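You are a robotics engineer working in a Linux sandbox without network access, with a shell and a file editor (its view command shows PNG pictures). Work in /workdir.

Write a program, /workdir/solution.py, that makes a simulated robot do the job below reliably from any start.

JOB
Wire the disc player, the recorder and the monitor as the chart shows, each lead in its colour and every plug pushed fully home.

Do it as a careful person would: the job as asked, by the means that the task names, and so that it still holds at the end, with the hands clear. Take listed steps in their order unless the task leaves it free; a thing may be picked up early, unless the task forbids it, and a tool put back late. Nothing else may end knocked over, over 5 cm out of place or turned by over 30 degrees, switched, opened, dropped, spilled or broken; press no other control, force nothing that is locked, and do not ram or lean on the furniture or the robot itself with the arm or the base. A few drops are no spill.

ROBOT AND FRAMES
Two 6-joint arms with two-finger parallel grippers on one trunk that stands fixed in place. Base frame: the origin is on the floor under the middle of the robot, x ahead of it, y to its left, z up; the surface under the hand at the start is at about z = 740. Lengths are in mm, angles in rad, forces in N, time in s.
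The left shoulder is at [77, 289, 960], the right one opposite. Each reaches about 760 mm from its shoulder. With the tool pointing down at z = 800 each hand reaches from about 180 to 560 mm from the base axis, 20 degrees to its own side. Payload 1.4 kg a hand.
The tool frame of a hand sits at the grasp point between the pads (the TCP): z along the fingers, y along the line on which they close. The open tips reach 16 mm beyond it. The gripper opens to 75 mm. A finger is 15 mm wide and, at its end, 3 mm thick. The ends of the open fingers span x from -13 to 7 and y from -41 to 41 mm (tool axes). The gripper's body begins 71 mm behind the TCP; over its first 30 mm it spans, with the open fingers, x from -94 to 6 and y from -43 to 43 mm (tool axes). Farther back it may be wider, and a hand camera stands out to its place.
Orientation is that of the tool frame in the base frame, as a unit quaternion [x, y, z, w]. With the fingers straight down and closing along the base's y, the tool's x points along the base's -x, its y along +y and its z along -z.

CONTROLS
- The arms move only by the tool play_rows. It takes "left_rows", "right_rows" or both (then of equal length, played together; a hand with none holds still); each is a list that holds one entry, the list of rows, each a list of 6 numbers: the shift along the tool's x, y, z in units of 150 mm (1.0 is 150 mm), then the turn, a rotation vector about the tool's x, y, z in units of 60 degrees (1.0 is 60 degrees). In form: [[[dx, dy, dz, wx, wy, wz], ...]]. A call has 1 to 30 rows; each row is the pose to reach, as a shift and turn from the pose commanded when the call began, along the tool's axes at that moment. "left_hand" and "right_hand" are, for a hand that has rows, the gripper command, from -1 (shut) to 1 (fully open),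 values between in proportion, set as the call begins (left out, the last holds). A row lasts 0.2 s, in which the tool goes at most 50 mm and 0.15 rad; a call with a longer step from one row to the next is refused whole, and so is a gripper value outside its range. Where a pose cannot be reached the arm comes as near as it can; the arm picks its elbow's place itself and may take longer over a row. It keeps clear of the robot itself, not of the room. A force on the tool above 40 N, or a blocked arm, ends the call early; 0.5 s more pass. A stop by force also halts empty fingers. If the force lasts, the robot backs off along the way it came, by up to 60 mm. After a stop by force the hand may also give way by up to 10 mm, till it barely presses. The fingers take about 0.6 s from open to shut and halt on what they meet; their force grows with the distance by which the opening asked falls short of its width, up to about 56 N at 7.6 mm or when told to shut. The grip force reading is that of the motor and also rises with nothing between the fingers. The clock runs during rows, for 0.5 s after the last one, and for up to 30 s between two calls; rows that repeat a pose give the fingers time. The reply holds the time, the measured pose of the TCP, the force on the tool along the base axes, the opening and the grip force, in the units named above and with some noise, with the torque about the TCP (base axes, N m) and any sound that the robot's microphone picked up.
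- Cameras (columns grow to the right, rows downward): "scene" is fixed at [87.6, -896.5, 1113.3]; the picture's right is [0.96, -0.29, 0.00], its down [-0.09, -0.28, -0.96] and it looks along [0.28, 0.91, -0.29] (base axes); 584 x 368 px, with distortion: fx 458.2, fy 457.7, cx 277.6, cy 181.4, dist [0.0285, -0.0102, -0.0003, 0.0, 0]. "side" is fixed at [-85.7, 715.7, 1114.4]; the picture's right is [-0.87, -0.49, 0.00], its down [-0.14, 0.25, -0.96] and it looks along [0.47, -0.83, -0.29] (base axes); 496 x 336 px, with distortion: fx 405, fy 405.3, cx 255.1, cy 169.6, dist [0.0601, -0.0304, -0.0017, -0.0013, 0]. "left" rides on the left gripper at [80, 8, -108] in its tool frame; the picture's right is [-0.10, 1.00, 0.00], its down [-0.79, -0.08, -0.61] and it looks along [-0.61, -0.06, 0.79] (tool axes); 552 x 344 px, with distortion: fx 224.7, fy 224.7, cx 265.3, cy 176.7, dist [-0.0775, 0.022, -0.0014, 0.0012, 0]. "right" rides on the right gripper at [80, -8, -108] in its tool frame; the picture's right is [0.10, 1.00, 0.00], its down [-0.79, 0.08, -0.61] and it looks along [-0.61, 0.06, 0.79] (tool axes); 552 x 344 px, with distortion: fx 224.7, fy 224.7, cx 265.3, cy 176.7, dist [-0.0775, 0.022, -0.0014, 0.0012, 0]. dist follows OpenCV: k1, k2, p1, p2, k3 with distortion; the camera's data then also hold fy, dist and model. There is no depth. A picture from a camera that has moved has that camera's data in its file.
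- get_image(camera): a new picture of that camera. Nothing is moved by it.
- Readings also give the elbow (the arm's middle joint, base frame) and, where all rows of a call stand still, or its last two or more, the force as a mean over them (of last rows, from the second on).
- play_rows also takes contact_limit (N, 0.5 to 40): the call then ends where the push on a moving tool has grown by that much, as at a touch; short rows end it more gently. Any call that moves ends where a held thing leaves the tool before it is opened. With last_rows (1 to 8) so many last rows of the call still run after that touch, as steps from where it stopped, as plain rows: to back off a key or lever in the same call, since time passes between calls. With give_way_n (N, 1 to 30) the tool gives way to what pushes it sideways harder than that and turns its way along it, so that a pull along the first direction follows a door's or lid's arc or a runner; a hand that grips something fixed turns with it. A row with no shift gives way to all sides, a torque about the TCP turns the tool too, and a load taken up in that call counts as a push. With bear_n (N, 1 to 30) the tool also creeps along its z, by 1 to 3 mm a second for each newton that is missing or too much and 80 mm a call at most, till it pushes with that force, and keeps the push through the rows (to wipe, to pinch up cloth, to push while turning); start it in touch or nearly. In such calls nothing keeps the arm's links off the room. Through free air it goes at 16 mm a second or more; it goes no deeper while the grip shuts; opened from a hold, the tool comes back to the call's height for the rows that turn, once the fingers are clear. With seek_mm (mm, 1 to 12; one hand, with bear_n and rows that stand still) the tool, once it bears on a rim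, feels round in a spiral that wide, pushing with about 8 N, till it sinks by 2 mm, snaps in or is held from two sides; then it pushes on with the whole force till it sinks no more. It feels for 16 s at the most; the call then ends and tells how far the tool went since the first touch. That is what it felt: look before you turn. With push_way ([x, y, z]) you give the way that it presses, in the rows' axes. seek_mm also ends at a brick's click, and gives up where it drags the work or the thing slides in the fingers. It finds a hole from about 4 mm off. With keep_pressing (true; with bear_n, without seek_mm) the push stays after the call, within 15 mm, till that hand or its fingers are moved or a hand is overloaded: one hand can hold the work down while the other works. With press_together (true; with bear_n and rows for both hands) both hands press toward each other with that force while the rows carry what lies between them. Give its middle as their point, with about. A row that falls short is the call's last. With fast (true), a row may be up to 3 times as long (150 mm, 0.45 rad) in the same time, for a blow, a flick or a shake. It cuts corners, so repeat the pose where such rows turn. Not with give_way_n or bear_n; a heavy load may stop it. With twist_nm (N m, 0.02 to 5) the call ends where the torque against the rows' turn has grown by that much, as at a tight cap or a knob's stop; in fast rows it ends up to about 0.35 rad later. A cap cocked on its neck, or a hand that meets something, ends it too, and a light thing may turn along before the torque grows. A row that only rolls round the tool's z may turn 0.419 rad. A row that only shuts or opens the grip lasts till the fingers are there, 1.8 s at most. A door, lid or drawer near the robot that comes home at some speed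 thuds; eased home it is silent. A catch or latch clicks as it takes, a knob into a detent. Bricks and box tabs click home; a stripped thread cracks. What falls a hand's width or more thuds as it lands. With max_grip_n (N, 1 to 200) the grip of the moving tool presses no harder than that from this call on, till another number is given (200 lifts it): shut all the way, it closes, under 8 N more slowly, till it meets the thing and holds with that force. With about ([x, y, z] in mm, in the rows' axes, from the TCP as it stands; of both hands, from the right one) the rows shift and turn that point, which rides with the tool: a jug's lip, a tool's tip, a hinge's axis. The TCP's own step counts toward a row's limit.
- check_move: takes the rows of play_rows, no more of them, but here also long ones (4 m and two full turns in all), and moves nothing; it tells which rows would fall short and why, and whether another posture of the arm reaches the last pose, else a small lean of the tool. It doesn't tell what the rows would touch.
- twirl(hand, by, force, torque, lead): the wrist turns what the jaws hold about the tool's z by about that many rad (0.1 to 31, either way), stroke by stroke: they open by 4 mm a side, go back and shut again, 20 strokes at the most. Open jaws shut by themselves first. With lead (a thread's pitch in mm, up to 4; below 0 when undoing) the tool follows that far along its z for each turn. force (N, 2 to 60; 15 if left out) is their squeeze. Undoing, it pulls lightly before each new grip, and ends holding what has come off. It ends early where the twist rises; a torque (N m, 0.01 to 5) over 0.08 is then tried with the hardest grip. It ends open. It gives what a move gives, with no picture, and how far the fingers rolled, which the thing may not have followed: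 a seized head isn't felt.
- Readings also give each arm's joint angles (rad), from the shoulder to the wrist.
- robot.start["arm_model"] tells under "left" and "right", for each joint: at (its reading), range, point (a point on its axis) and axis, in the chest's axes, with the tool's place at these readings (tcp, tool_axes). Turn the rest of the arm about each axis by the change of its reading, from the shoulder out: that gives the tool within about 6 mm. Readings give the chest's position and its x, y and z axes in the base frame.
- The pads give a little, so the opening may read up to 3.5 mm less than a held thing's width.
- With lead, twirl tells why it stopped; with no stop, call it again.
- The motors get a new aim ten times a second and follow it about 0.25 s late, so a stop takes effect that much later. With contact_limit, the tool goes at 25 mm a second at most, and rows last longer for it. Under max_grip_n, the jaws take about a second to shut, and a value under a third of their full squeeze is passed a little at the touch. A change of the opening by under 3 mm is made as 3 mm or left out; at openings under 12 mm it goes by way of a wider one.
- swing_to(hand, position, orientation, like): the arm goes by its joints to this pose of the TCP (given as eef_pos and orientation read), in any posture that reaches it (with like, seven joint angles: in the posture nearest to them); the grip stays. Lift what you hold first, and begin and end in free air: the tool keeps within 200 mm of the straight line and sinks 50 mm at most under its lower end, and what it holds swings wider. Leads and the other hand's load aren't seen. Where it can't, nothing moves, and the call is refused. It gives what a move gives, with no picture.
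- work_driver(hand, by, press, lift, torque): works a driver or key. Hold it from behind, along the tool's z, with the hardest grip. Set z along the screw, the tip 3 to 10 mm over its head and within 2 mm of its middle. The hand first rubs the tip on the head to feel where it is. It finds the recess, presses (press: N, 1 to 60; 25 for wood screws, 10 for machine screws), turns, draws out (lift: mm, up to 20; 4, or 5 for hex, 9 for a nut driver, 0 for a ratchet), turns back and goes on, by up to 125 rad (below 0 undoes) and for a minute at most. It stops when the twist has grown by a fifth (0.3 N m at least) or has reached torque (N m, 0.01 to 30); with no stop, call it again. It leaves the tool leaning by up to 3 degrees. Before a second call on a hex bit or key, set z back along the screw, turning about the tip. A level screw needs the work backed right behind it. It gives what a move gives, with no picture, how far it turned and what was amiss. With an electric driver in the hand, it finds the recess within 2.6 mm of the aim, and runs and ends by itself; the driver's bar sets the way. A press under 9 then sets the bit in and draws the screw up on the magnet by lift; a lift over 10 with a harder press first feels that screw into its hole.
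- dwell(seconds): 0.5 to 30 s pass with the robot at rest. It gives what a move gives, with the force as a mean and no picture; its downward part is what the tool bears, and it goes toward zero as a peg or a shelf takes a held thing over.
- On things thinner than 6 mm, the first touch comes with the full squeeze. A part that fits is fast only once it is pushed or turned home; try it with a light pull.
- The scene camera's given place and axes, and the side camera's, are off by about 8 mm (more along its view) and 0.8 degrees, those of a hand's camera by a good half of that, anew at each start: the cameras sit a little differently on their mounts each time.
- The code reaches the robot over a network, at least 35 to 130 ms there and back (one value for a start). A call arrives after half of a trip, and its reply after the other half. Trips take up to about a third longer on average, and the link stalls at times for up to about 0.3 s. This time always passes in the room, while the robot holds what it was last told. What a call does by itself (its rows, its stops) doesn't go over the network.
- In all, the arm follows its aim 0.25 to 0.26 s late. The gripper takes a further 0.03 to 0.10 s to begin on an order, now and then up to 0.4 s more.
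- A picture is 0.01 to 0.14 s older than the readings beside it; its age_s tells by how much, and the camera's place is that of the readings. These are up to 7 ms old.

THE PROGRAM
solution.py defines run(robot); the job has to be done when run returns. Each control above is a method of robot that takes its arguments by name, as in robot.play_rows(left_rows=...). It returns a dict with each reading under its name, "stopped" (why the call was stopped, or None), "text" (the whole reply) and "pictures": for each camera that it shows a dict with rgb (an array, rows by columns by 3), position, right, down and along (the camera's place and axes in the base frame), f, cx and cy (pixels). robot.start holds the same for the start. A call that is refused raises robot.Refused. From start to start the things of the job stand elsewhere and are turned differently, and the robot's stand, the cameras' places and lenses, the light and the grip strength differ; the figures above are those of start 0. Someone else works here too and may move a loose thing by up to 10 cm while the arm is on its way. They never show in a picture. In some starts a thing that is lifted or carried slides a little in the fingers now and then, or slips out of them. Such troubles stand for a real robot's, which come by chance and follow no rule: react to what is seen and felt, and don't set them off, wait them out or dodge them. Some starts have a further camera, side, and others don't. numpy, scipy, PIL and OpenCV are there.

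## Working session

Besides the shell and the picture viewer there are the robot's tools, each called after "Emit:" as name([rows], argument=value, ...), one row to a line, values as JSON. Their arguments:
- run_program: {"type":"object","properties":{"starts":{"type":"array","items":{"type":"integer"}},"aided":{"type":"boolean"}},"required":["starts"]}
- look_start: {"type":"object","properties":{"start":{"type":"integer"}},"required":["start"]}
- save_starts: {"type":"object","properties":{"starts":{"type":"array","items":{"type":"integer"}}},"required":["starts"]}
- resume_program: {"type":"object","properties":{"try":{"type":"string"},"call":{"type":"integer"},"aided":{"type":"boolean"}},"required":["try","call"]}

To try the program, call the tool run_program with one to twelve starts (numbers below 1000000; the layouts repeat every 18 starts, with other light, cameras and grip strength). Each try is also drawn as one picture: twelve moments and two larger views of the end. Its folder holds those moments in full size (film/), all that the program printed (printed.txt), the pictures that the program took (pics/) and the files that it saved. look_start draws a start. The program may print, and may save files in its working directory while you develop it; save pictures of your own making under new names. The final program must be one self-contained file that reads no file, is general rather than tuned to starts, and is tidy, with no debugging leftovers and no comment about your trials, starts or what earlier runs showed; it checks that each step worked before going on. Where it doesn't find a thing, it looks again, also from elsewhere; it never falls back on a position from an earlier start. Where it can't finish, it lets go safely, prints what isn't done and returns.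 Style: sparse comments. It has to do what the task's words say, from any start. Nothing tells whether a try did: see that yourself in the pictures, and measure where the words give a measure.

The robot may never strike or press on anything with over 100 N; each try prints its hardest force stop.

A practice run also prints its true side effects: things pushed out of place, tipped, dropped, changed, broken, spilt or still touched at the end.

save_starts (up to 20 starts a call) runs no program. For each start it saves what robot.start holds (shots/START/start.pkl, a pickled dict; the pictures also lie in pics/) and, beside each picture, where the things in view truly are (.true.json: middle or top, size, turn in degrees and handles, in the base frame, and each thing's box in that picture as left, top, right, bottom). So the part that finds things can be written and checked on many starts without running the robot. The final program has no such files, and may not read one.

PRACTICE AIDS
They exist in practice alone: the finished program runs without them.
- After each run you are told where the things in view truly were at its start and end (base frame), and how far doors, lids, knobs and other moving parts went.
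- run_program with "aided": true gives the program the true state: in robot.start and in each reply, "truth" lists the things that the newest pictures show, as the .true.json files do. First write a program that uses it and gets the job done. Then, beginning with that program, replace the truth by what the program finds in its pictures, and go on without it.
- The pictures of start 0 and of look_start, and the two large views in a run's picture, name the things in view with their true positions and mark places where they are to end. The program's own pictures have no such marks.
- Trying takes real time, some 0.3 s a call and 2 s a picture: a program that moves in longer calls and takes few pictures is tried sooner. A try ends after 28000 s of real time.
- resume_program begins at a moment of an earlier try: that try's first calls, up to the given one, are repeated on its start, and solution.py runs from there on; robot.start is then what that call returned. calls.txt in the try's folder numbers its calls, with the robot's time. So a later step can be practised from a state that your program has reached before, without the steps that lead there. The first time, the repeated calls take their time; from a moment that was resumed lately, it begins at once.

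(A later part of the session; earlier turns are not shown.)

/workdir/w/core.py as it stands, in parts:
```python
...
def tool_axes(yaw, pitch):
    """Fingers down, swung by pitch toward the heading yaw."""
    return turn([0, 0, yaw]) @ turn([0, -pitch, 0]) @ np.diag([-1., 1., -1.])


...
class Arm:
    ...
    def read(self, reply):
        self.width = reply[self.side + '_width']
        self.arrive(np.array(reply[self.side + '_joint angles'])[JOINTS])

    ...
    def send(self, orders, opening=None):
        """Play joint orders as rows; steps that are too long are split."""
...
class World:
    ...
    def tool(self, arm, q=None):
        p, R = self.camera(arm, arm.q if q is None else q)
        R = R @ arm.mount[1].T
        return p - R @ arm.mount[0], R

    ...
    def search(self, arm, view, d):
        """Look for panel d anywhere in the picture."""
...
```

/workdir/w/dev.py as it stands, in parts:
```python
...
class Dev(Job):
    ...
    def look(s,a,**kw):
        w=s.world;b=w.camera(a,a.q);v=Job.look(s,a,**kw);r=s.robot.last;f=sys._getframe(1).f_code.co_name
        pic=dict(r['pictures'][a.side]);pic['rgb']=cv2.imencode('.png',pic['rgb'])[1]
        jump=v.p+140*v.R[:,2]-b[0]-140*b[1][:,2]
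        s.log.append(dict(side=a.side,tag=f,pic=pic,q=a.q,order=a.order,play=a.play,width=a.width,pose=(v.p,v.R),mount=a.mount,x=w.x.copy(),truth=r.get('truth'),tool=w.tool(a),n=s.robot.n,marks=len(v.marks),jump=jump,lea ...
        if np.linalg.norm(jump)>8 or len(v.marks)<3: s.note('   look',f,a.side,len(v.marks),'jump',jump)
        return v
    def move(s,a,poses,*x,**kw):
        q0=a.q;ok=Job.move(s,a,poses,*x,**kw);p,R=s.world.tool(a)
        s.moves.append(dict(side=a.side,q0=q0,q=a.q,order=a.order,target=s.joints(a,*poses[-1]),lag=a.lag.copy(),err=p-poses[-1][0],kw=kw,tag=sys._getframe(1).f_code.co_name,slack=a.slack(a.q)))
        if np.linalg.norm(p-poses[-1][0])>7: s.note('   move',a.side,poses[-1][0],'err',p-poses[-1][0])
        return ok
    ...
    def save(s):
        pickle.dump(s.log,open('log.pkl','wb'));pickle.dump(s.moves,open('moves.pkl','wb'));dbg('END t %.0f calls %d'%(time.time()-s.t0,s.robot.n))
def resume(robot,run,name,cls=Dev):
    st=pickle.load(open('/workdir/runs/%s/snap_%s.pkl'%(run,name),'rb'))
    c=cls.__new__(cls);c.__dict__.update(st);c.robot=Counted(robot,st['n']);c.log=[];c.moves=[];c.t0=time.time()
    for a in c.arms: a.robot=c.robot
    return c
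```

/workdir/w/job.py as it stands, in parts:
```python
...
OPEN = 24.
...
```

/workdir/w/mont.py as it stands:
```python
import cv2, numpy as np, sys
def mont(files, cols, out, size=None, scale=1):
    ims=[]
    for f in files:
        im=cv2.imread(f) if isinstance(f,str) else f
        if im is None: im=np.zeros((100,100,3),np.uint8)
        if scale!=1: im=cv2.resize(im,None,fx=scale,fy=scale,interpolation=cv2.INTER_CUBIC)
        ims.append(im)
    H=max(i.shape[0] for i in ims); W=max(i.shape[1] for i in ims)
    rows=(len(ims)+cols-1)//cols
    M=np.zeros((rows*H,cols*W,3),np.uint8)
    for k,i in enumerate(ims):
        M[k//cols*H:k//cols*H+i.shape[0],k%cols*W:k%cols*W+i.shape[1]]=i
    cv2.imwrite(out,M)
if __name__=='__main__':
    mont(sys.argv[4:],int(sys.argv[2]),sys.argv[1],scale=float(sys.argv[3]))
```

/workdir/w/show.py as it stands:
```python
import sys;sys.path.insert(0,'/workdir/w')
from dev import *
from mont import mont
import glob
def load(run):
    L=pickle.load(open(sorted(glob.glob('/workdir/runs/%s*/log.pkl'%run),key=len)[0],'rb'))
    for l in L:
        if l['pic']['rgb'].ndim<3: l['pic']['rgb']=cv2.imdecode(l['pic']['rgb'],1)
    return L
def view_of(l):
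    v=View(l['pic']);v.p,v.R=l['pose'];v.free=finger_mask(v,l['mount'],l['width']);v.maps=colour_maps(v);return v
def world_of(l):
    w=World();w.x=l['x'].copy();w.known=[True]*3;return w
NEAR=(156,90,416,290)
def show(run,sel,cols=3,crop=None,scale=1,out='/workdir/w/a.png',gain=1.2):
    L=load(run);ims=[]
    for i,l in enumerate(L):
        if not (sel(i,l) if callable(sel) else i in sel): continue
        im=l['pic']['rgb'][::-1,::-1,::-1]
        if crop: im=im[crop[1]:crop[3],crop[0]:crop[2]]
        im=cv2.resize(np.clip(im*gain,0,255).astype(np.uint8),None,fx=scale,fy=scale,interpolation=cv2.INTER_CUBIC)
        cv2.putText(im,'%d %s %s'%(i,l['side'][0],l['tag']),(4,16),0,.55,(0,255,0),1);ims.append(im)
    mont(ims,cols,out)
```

View /workdir/w/a.png

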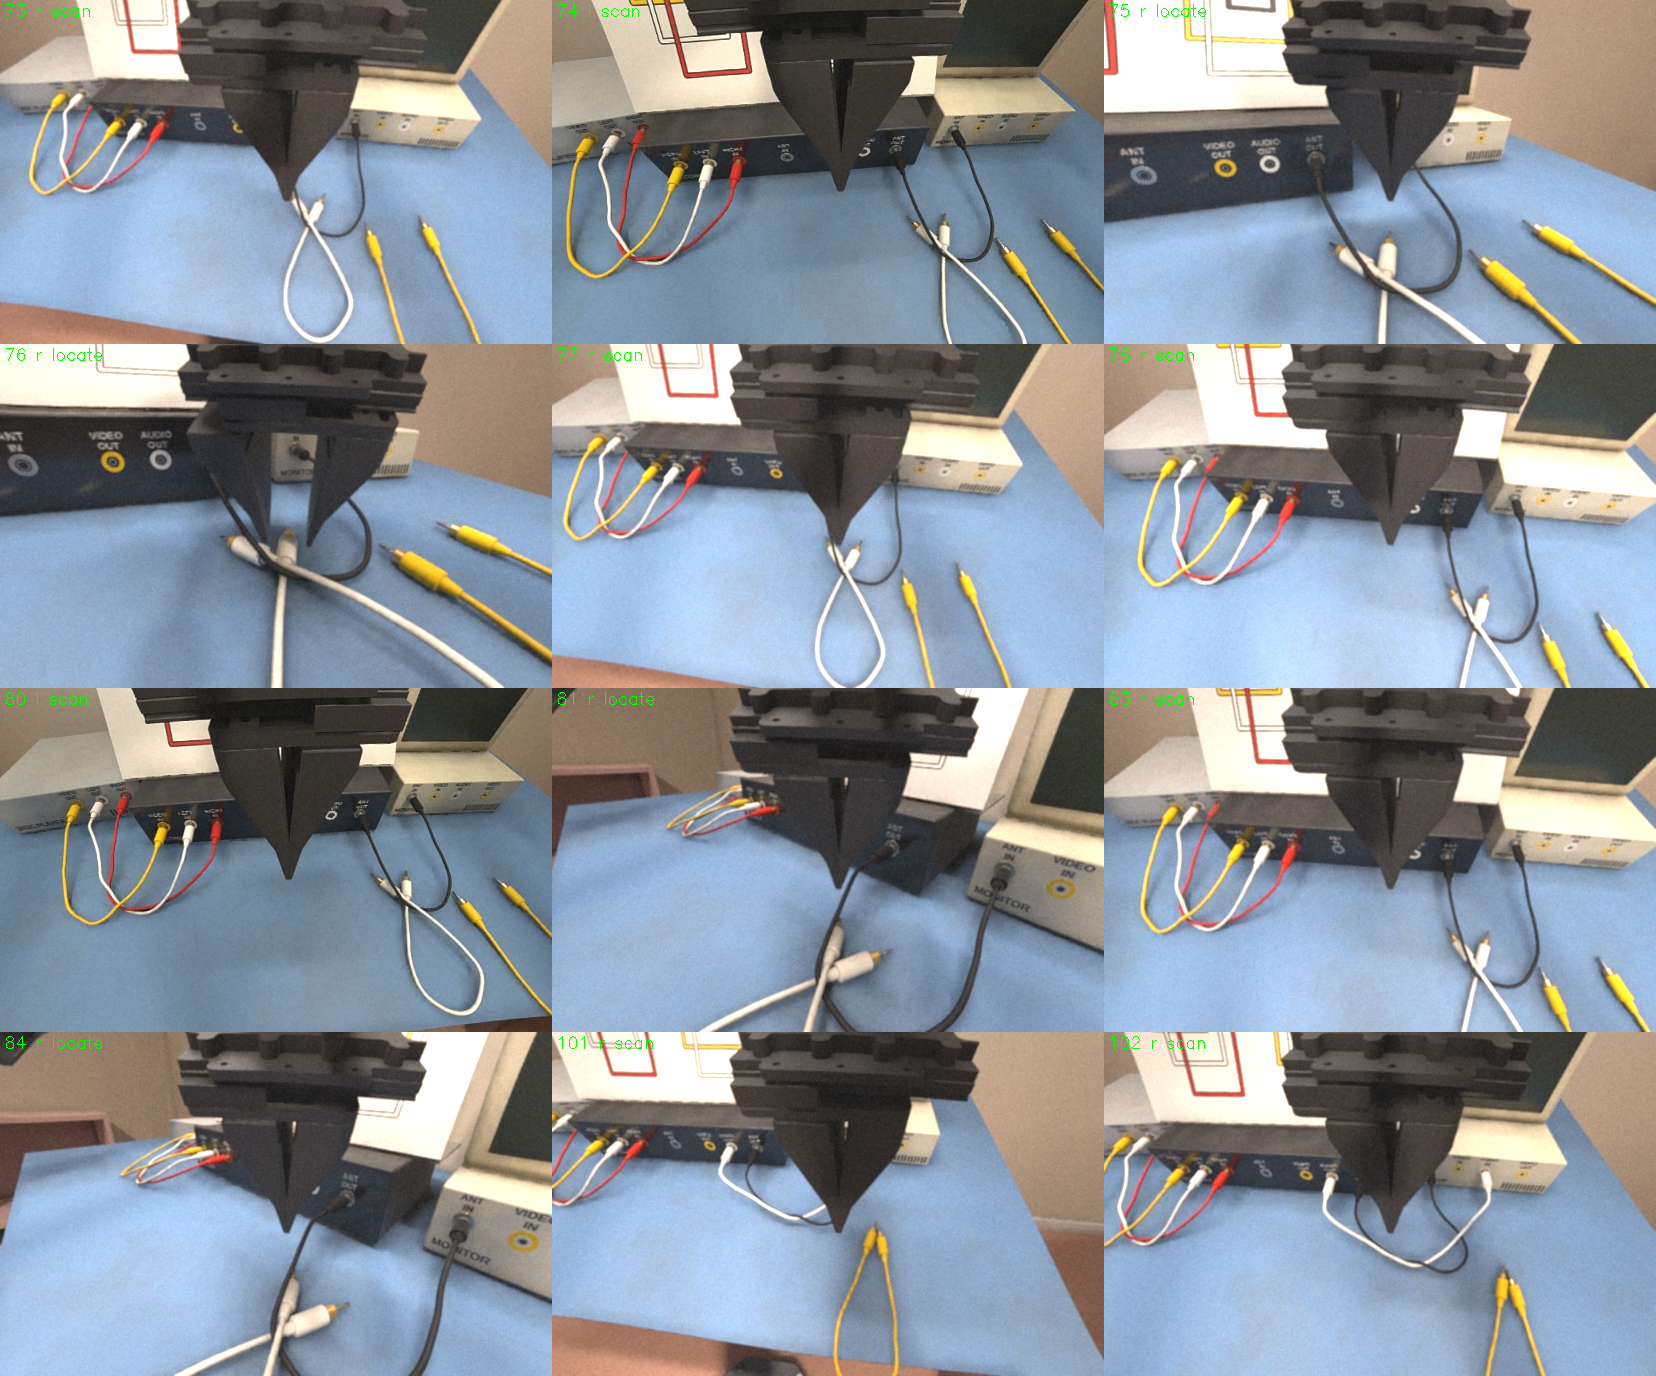

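```bash
cd /workdir && python3 - <<'E'
import re,glob,numpy as np
for d in sorted(glob.glob('runs/03[189]*')+glob.glob('runs/02[5-8]*')):
    try: L=open(d+'/dbg.txt').read().split('\n')
    except: continue
    for i,l in enumerate(L):
        m=re.search(r'\] held \[(.*)\] (\S+)',l)
        if m and float(m[2])>8:
            x,y,z=map(float,m[1].split())
            up=-(np.array([x,y,z])-[.85,0,11.45])@np.array([np.sin(.489),0,np.cos(.489)])
            if abs(up)>3.2:
                out=[]
                for k in L[i+1:i+80]:
                    if re.search('tip|ENTER|RESULT|FAILED',k): out.append(re.sub(r'^\[.*?\] ','',k)[:50])
                    if re.search('RESULT|FAILED|refind',k): break
                print(d[5:],l[:12],x,y,z,m[2],'up %.1f'%up,out)
E
```

```text
031_start4 [423 #68] he 10.4 -0.1 12.0 11.4 up -5.0 ['tip -2.25', 'FAILED no hole']
031_start6 [1574 #184]  6.0 -8.7 19.0 9.8 up -9.1 ['tip -8.0', 'FAILED a black plug sat askew in the fingers']
031_start6 [1607 #191]  5.6 -2.9 16.8 11.2 up -7.0 ['tip -5.75', 'FAILED a black plug sat askew in the fingers']
031_start6 [1643 #199]  7.8 -0.8 13.8 10.8 up -5.3 ['tip -7.75', 'FAILED a yellow plug sat askew in the fingers']
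031_start6 [2037 #251]  9.2 1.8 15.4 10.8 up -7.4 ['tip -6.75', 'FAILED a white plug sat askew in the fingers']
031_start6 [2055 #255]  7.9 -0.2 15.4 11.2 up -6.8 ['tip -5.75', 'FAILED a white plug sat askew in the fingers']
031_start6 [2083 #260]  9.3 0.4 15.6 11.2 up -7.6 ['tip -7.5', 'FAILED a white plug sat askew in the fingers']
031_start6 [2101 #264]  8.3 -1.7 16.0 11.2 up -7.5 ['tip -6.75', 'FAILED a white plug sat askew in the fingers']
031_start6 [2129 #269]  6.8 -2.5 15.4 10.8 up -6.3 ['tip -5.5', "RESULT (2, 'AUDIO IN') heard"]
039_start13 [285 #50] he 2.8 4.9 14.7 11.3 up -3.8 ['tip -4.0', "ENTER red (1, 'RIGHT IN') (0, 0) 3.4 True", "RESULT (1, 'RIGHT IN') heard"]
039_start15 [200 #51] he 6.0 -0.4 18.3 9.8 up -8.5 ['tip None', 'tip None', "ENTER red (1, 'RIGHT IN') (0, 0) 0.4 True", 'tip None', 'tip None', "ENTER red (1, 'RIGHT IN') (0, 0) 16.3 False", 'FAILED a red plug would not go in']
```

```bash
cd /workdir && ls runs/039_start13 | head -50; sed -n 672,686p runs/039_start13/calls.txt | cut -c1-200; cat w/x3.py | head -60; cat solution.py
```

```text
calls.txt
dbg.txt
film
film.png
log.pkl
moves.pkl
pics
printed.txt
snap_lead0.pkl
snap_lead1.pkl
snap_lead2.pkl
snap_lead3.pkl
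snap_lead4.pkl
snap_lead5.pkl
snap_p106.pkl
snap_p117.pkl
snap_p127.pkl
snap_p228.pkl
snap_p26.pkl
snap_p276.pkl
snap_p315.pkl
snap_p325.pkl
snap_p357.pkl
snap_p389.pkl
snap_p419.pkl
snap_p450.pkl
snap_p491.pkl
snap_p540.pkl
snap_p551.pkl
snap_p562.pkl
snap_p579.pkl
snap_p601.pkl
snap_p610.pkl
snap_p630.pkl
snap_p640.pkl
snap_p695.pkl
snap_p711.pkl
snap_p723.pkl
snap_p735.pkl
snap_p755.pkl
snap_p797.pkl
snap_p839.pkl
snap_p855.pkl
snap_p924.pkl
snap_p928.pkl
snap_p942.pkl
snap_p944.pkl
snap_p96.pkl
solution.py
672 1047.2 s play_rows
673 1048.2 s play_rows
674 1049.2 s play_rows
675 1050.2 s play_rows
676 1051.2 s play_rows
677 1052.8 s play_rows
678 1054.0 s play_rows
679 1055.0 s play_rows
680 1056.0 s play_rows
681 1057.2 s play_rows
682 1058.2 s play_rows
683 1059.8 s play_rows
684 1061.0 s play_rows
685 1063.0 s play_rows
686 1066.1 s play_rows
import sys; sys.path.insert(0,'/workdir/w')
from dev import *
from x2 import nxt
SOFT=1/STIFFNESS+np.array([.0022,.0008,.0005,.005,.005,.005])
def order(s,arm,socket,tip,F,depth,D,nod,yaw=0,roll=0):
    p,R=s.socket_pose(socket,tip,depth,0,nod);R2=turn(UP*yaw)@R@turn(AXIS*roll)
    q=s.joints(arm,p+R@tip-R2@tip,R2)
    return q+arm.jacobian(q,tip-AXIS*5)[:3].T@(s.world.socket(*socket)[1]*F-UP*D)/1000*SOFT
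def pattern(name):
    if name=='still': return [(0,0,0)]*2
    if name=='nod': return [(n,0,0) for n in (-.025,-.05,-.075,-.1,-.075,-.05,-.025,0,.025,.05,.025,0)]
    if name=='loop': return [(-.025,.025,0),(-.05,.025,0),(-.075,.025,0),(-.1,0,0),(-.075,-.025,0),(-.05,-.025,0),(-.025,-.025,0),(0,-.025,0),(.025,-.025,0),(.05,0,0),(.025,.025,0),(0,.025,0)]
    if name=='zig': return [(n,.04*(-1)**k,0) for k,n in enumerate((-.02,-.04,-.06,-.08,-.1,-.08,-.06,-.04,-.02,0,.02,.04,.02,0))]
    if name=='roll': return [(n,0,.1*(-1)**(k//2)) for k,n in enumerate((-.025,-.05,-.075,-.1,-.075,-.05,-.025,0,.025,.05,.025,0))]
def go(robot,run,snap,name,stands):
    c=resume(robot,run,snap,Dev);side,socket,tip=c.args;arm=c.arms[side=='right'];depth=c.offset(arm,socket,tip)[0]-GIVE*9;out=[];arm.snapped=False
    for F in range(8,27,2):
        D=max(F-stands,0)
        ok=arm.send([order(c,arm,socket,tip,F,depth+3,D,*w) for w in pattern(name)])
        J=arm.jacobian(arm.q,tip-AXIS*5)[:3];way=c.world.socket(*socket)[1]
        f=c.offset(arm,socket,tip)-np.array([way,np.cross(UP,way),UP])@J@((SOFT-1/STIFFNESS)*(J.T@(way*F-UP*D)/1000));out.append('%d/%d:%s'%(F,D,f))
        if arm.snapped or not ok or f[0]>depth+12: break
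    print(run,snap,name,stands,'SNAP' if arm.snapped else 'no',' '.join(out))
CASES=[('031_start2','s63'),('031_start6','s71'),('031_start8','s61')]
VAR=[('still',99),('nod',99),('zig',99),('nod',10)]
def run(robot): go(robot,*nxt([c+v for c in CASES for v in VAR]))
def run(robot): go(robot,*nxt([CASES[1]+('nod',10),CASES[1]+('zig',10),CASES[2]+('nod',10),CASES[2]+('zig',99)]))
import sys; sys.path.insert(0,'/workdir/w')
from x3 import *
```

```bash
cd /workdir && cat > w/x4.py <<'E'
import sys; sys.path.insert(0,'/workdir/w')
from dev import *
def run(robot):
    c=resume(robot,'039_start13','p640');c.robot.cap=5000
    L=pickle.load(open('/workdir/runs/039_start13/log.pkl','rb'));c.world.x=L[134]['x'].copy()
    a,b=c.arms
    for arm in c.arms: arm.read(robot.start);arm.order=arm.q.copy()
    a.width=robot.start['left_width']
    print('w',a.width,c.world.tool(a)[0])
    c.look(a)
    a.send([a.q]*3,OPEN);c.look(a)
    p,R=c.world.tool(a)
    c.move(a,[(p+UP*15,R)],step=8,learn=False);print(c.world.tool(a)[0]-p);c.look(a)
    c.move(a,[(p+UP*30,R)],step=8,learn=False);print(c.world.tool(a)[0]-p);c.look(a)
    c.move(b,[(np.array([330,-260,900.]),tool_axes(0,0)),(np.array([400,-230,800.]),tool_axes(1.2,.6))],rest=2);c.look(b)
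    c.save()
E
cat > solution.py <<'E'
import sys; sys.path.insert(0,'/workdir/w')
from x4 import *
E
```

```text
(no output)
```

Emit:
resume_program(try="039_start13", call=683, aided=true)

```text
start 13: the program ran to its end; ended at 1071 s after 9 calls; force stops 0; side effects: none; picture: runs/048_start13/film.png
truly, at the start (base frame, mm): yellow lead middle [261.0, 393.0, 743.0]; yellow plug middle [370.0, 424.0, 746.0], turned -95.0 degrees; yellow plug middle [363.0, 344.0, 746.0], turned -95.0 degrees; white lead middle [254.0, 123.0, 746.0]; white plug middle [355.0, 165.0, 747.0], turned -88.0 degrees; white plug middle [356.0, 85.0, 747.0], turned -89.0 degrees; red lead middle [332.0, 179.0, 744.0]; red plug middle [427.0, 242.0, 746.0], turned -78.0 degrees; red plug middle [441.0, 165.0, 746.0], turned -75.0 degrees; black lead middle [334.0, 88.0, 744.0]; black plug middle [441.0, 77.0, 746.0], turned -114.0 degrees; black plug middle [404.0, 8.0, 746.0], turned -118.0 degrees; yellow lead middle [295.0, -242.0, 743.0]; yellow plug middle [407.0, -250.0, 746.0], turned -115.0 degrees; yellow plug middle [373.0, -323.0, 746.0], turned -115.0 degrees; white lead middle [314.0, -117.0, 743.0]
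truly, at the end (base frame, mm): yellow lead middle [431.0, 293.0, 764.0]; yellow plug middle [534.0, 376.0, 785.0], turned -80.0 degrees; yellow plug middle [522.0, 216.0, 785.0], turned -88.0 degrees; white lead middle [445.0, 263.0, 765.0]; white plug middle [541.0, 336.0, 785.0], turned -80.0 degrees; white plug middle [523.0, 176.0, 785.0], turned -88.0 degrees; red lead middle [444.0, 201.0, 762.0]; red plug middle [547.0, 297.0, 785.0], turned -80.0 degrees; red plug middle [525.0, 136.0, 785.0], turned -87.0 degrees; black lead middle [445.0, 64.0, 777.0]; black plug middle [523.0, -70.0, 786.0], turned -111.0 degrees; black plug middle [322.0, 123.0, 747.0], turned 101.0 degrees; yellow lead middle [416.0, -93.0, 763.0]; yellow plug middle [529.0, 6.0, 785.0], turned -88.0 degrees; yellow plug middle [465.0, -217.0, 785.0], turned -92.0 degrees; white lead middle [403.0, -46.0, 761.0]
w 11.9 [509.8 -92.5 806.2]
[ 1.1 -0.7 12. ]
[-11.2   1.8  20.2]
```

```bash
cd /workdir && python3 -c "
import sys;sys.path.insert(0,'w')
from show import *
show('048_start13',range(5),cols=2,scale=1.5)
"
```

```text
(no output)
```

View /workdir/w/a.png

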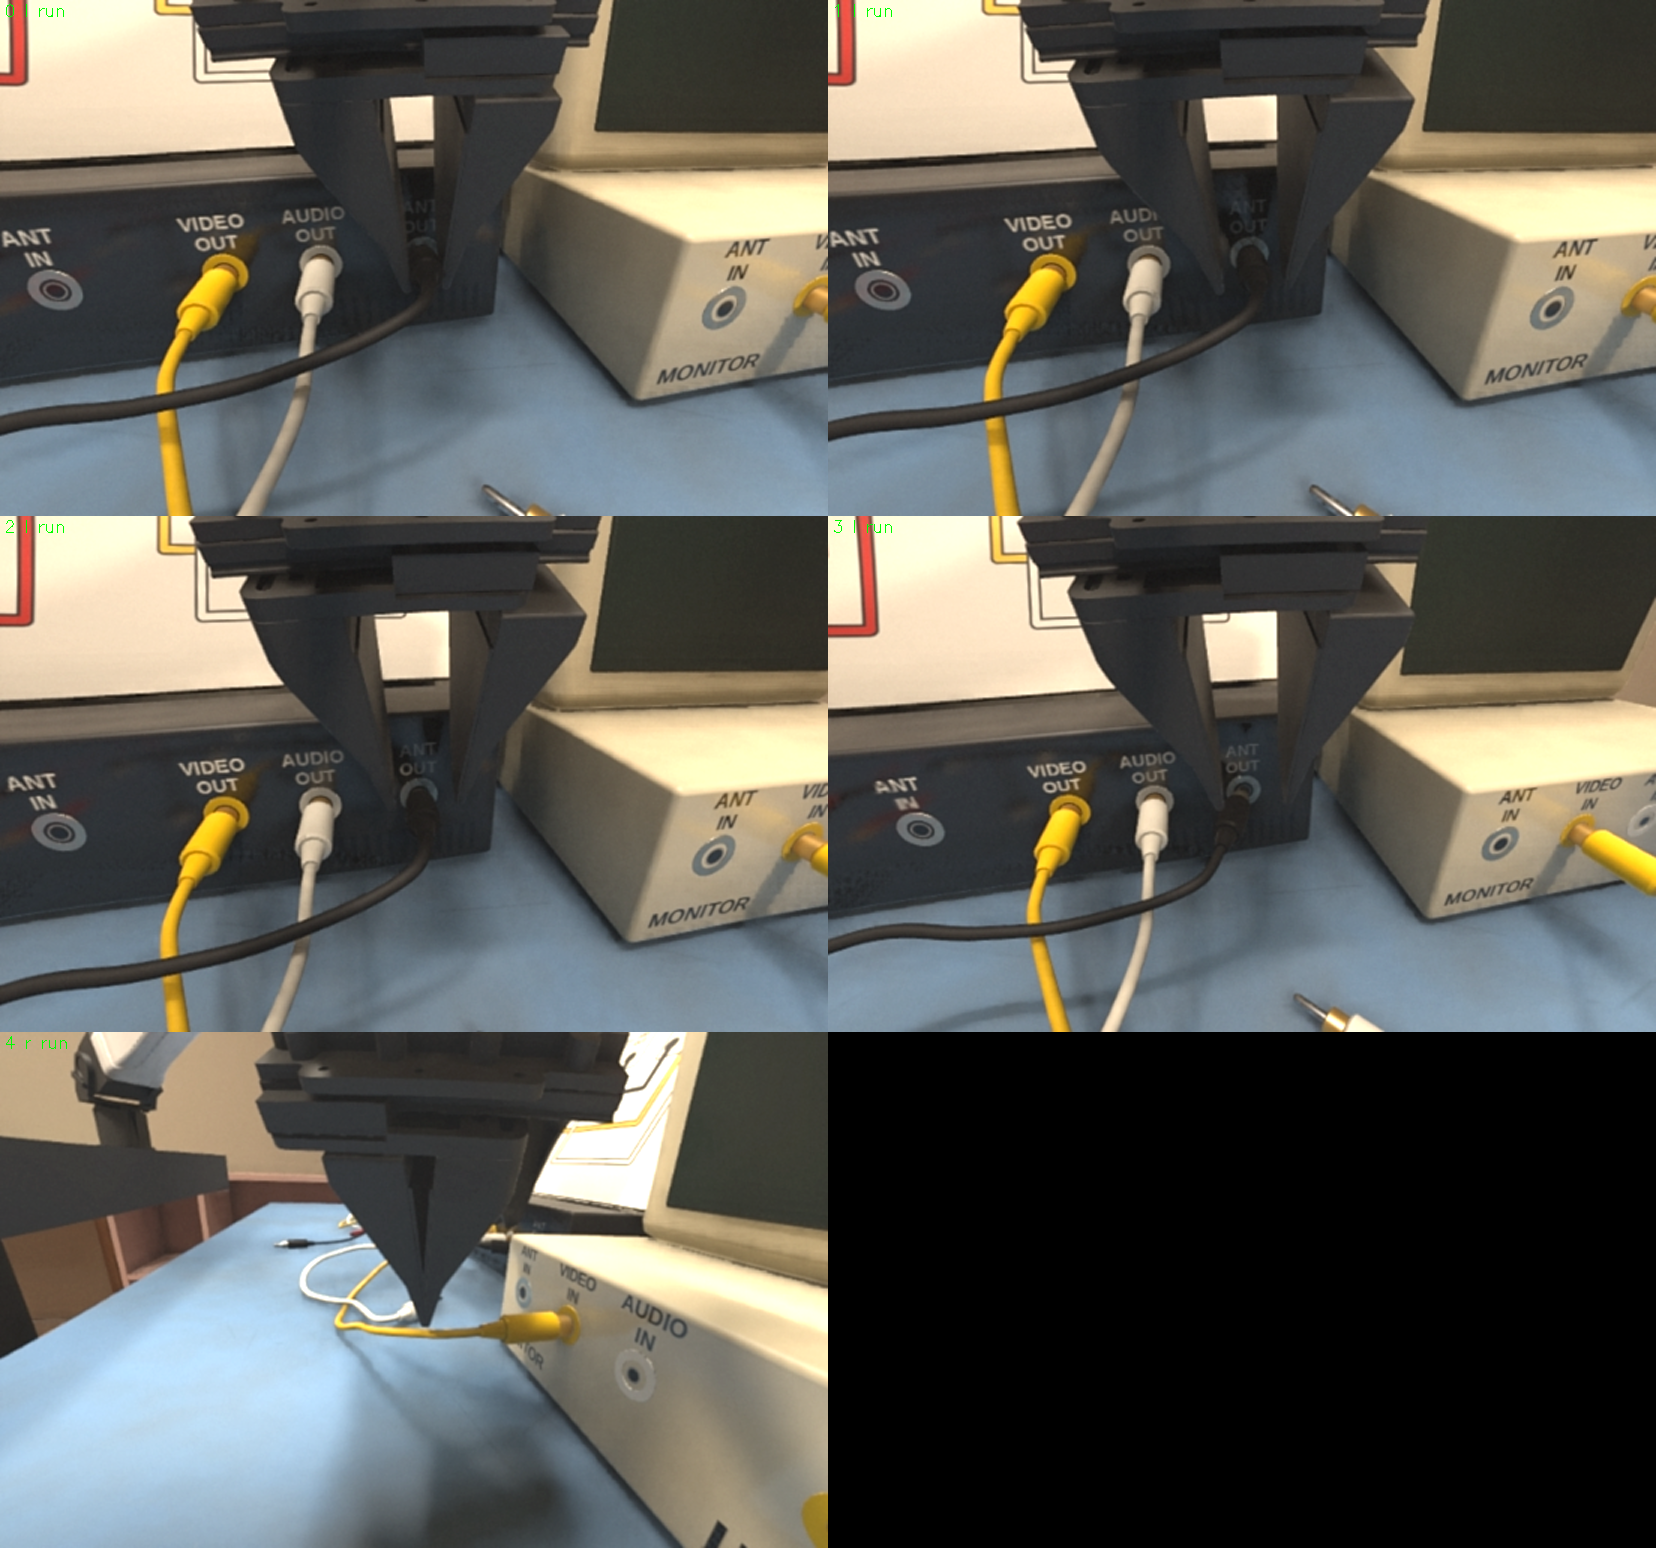

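```bash
cd /workdir && awk '/^\[66[9]/,/^\[697/' runs/039_start13/dbg.txt | cut -c1-420; python3 - <<'E'
import pickle,numpy as np
np.set_printoptions(precision=3,suppress=True,linewidth=200)
M=pickle.load(open('/workdir/runs/039_start13/moves.pkl','rb'))
for i,m in enumerate(M):
    if m['err'][2]<-70:
        for k in M[i-3:i+6]: print(k['tag'],'q0',k['q0'],'q',k['q'],'order',k['order'],'target',k['target'],'err',k['err'].round(0))
        break
import sys;sys.path.insert(0,'/workdir/w')
from dev import *
st=pickle.load(open('/workdir/runs/039_start13/snap_p640.pkl','rb'));print(st['arms'][0].limits.round(2).tolist())
E
```

```text
[669 #134]    true [485.0, -60.0, 792.0] tilt -17 yaw -18.0
[669 #134] ENTER black (1, 'ANT OUT') (0, 0) -1.1 True
[670 #134] push 11 0 0.00 [-0.6  2.8  5.3] 
[671 #134] push 13 0 0.00 [-0.9  2.6  5.5] 
[672 #134] push 15 1 0.00 [-0.3  3.6  6.1] 
[673 #134] push 17 3 0.00 [-1.   3.6  6.7] 
[674 #134] push 19 5 0.00 [-1.5  3.5  7.5] 
[675 #134] push 21 7 0.00 [-1.9  4.4  7.1] 
[676 #134] push 23 9 0.00 [38.4 -7.2  8. ] 
[678 #134] push -2 0.0 0.00 [39.4 -6.1  6.7] 
[679 #134] push -4 0.0 0.00 [36.7 -5.   7.5] 
[680 #134] push -6 0.0 -0.06 [38.5 -8.9  5. ] 
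[681 #134] push -7 0.0 0.06 [35.  -5.2  7.3] 
[682 #134] push -8 0.0 0.00 [36.8 -7.1  4.7] 
[683 #134] RESULT (1, 'ANT OUT') SILENT
[685 #134]    move left [491.7 -95.8 861.5] err [-18.7  22.2 -73.3]
[686 #134]    move left [457.9 -81.3 836.8] err [-15.3  29.5 -72.7]
[687 #135]    look sight_panel left 0 jump [ 0.7  0.1 -0.1]
   TEXT 688 None ["left hand out of reach, approached as far as the arm can: row 1 (row 1: the arm can't take that pose from this posture; short by 13.0 mm and 0.017 rad)"]
[689 #135]    move left [472.7 -83.3 796.8] err [-29.2  32.2 -32.6]
[690 #135] PUSH HOME (1, 'ANT OUT') False
[692 #135]    move left [421.7 -44.1 815.2] err [ -9.8  13.7 -40.4]
[694 #135]    move left [388.3 -27.9 814.3] err [ 12.1   1.4 -20.7]
SNAP p695 call 695
[696 #136]    move left [317.6  62.8 920. ] err [ 71.9 -45.3 -47.1]
[697 #137] RECOVER 2 True (np.float64(476.42147120219283), np.float64(-165.314892953301), np.float64(-0.23142773826654195), np.float64(786.200698024517))
approach q0 [0.787 0.991 1.099 0.723 1.906 0.603] q [0.77  1.054 0.981 0.78  1.909 0.583] order [0.769 1.073 0.967 0.796 1.912 0.579] target [0.768 1.052 0.986 0.773 1.907 0.592] err [-1.  0. -0.]
line_up q0 [0.77  1.053 0.983 0.779 1.909 0.582] q [0.764 1.082 0.929 0.801 1.909 0.585] order [0.762 1.098 0.921 0.815 1.896 0.589] target [0.764 1.077 0.937 0.796 1.905 0.585] err [ 1.  0. -0.]
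enter q0 [0.754 1.126 0.82  0.873 1.911 0.572] q [0.756 1.131 0.813 0.885 1.908 0.567] order [0.747 1.163 0.846 0.819 1.888 0.563] target [0.75  1.145 0.828 0.832 1.899 0.571] err [-6.  3. 10.]
let_go q0 [0.716 1.354 0.333 1.035 1.876 0.552] q [0.742 1.358 0.398 1.187 1.89  0.583] order [0.75  1.521 0.045 1.401 1.889 0.586] target [0.745 1.114 0.635 0.979 1.888 0.576] err [-19.  22. -73.]
travel q0 [0.742 1.358 0.398 1.187 1.89  0.583] q [0.773 1.445 0.318 1.353 1.951 0.585] order [0.783 1.73  0.045 1.526 1.908 0.599] target [0.775 1.005 0.922 0.885 1.908 0.593] err [-15.  30. -73.]
push_home q0 [0.773 1.439 0.33  1.346 1.951 0.585] q [0.771 1.47  0.267 1.382 1.951 0.583] order [0.777 1.488 0.256 1.396 1.955 0.587] target [0.759 1.109 0.884 0.816 1.904 0.579] err [-29.  32. -33.]
let_go q0 [0.766 1.435 0.337 1.349 1.972 0.578] q [0.787 1.232 0.714 1.267 1.95  0.614] order [0.805 1.136 0.687 1.299 1.97  0.619] target [0.798 1.179 0.653 1.3   1.972 0.609] err [-10.  14. -40.]
let_go q0 [0.785 1.243 0.742 1.227 1.95  0.614] q [0.798 1.107 0.883 1.211 1.955 0.646] order [0.831 1.011 0.88  1.305 1.931 0.654] target [0.817 1.071 0.872 1.28  1.95  0.647] err [ 12.   1. -21.]
travel q0 [0.798 1.106 0.885 1.209 1.955 0.647] q [0.62  0.583 1.497 0.883 1.632 0.679] order [0.635 0.407 1.508 1.284 1.588 0.645] target [0.634 0.457 1.506 1.252 1.608 0.637] err [ 72. -45. -47.]
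[[-2.58, 3.02], [-1.54, 2.06], [0.03, 3.05], [-1.54, 1.54], [0.03, 3.11], [-2.06, 2.06]]
```

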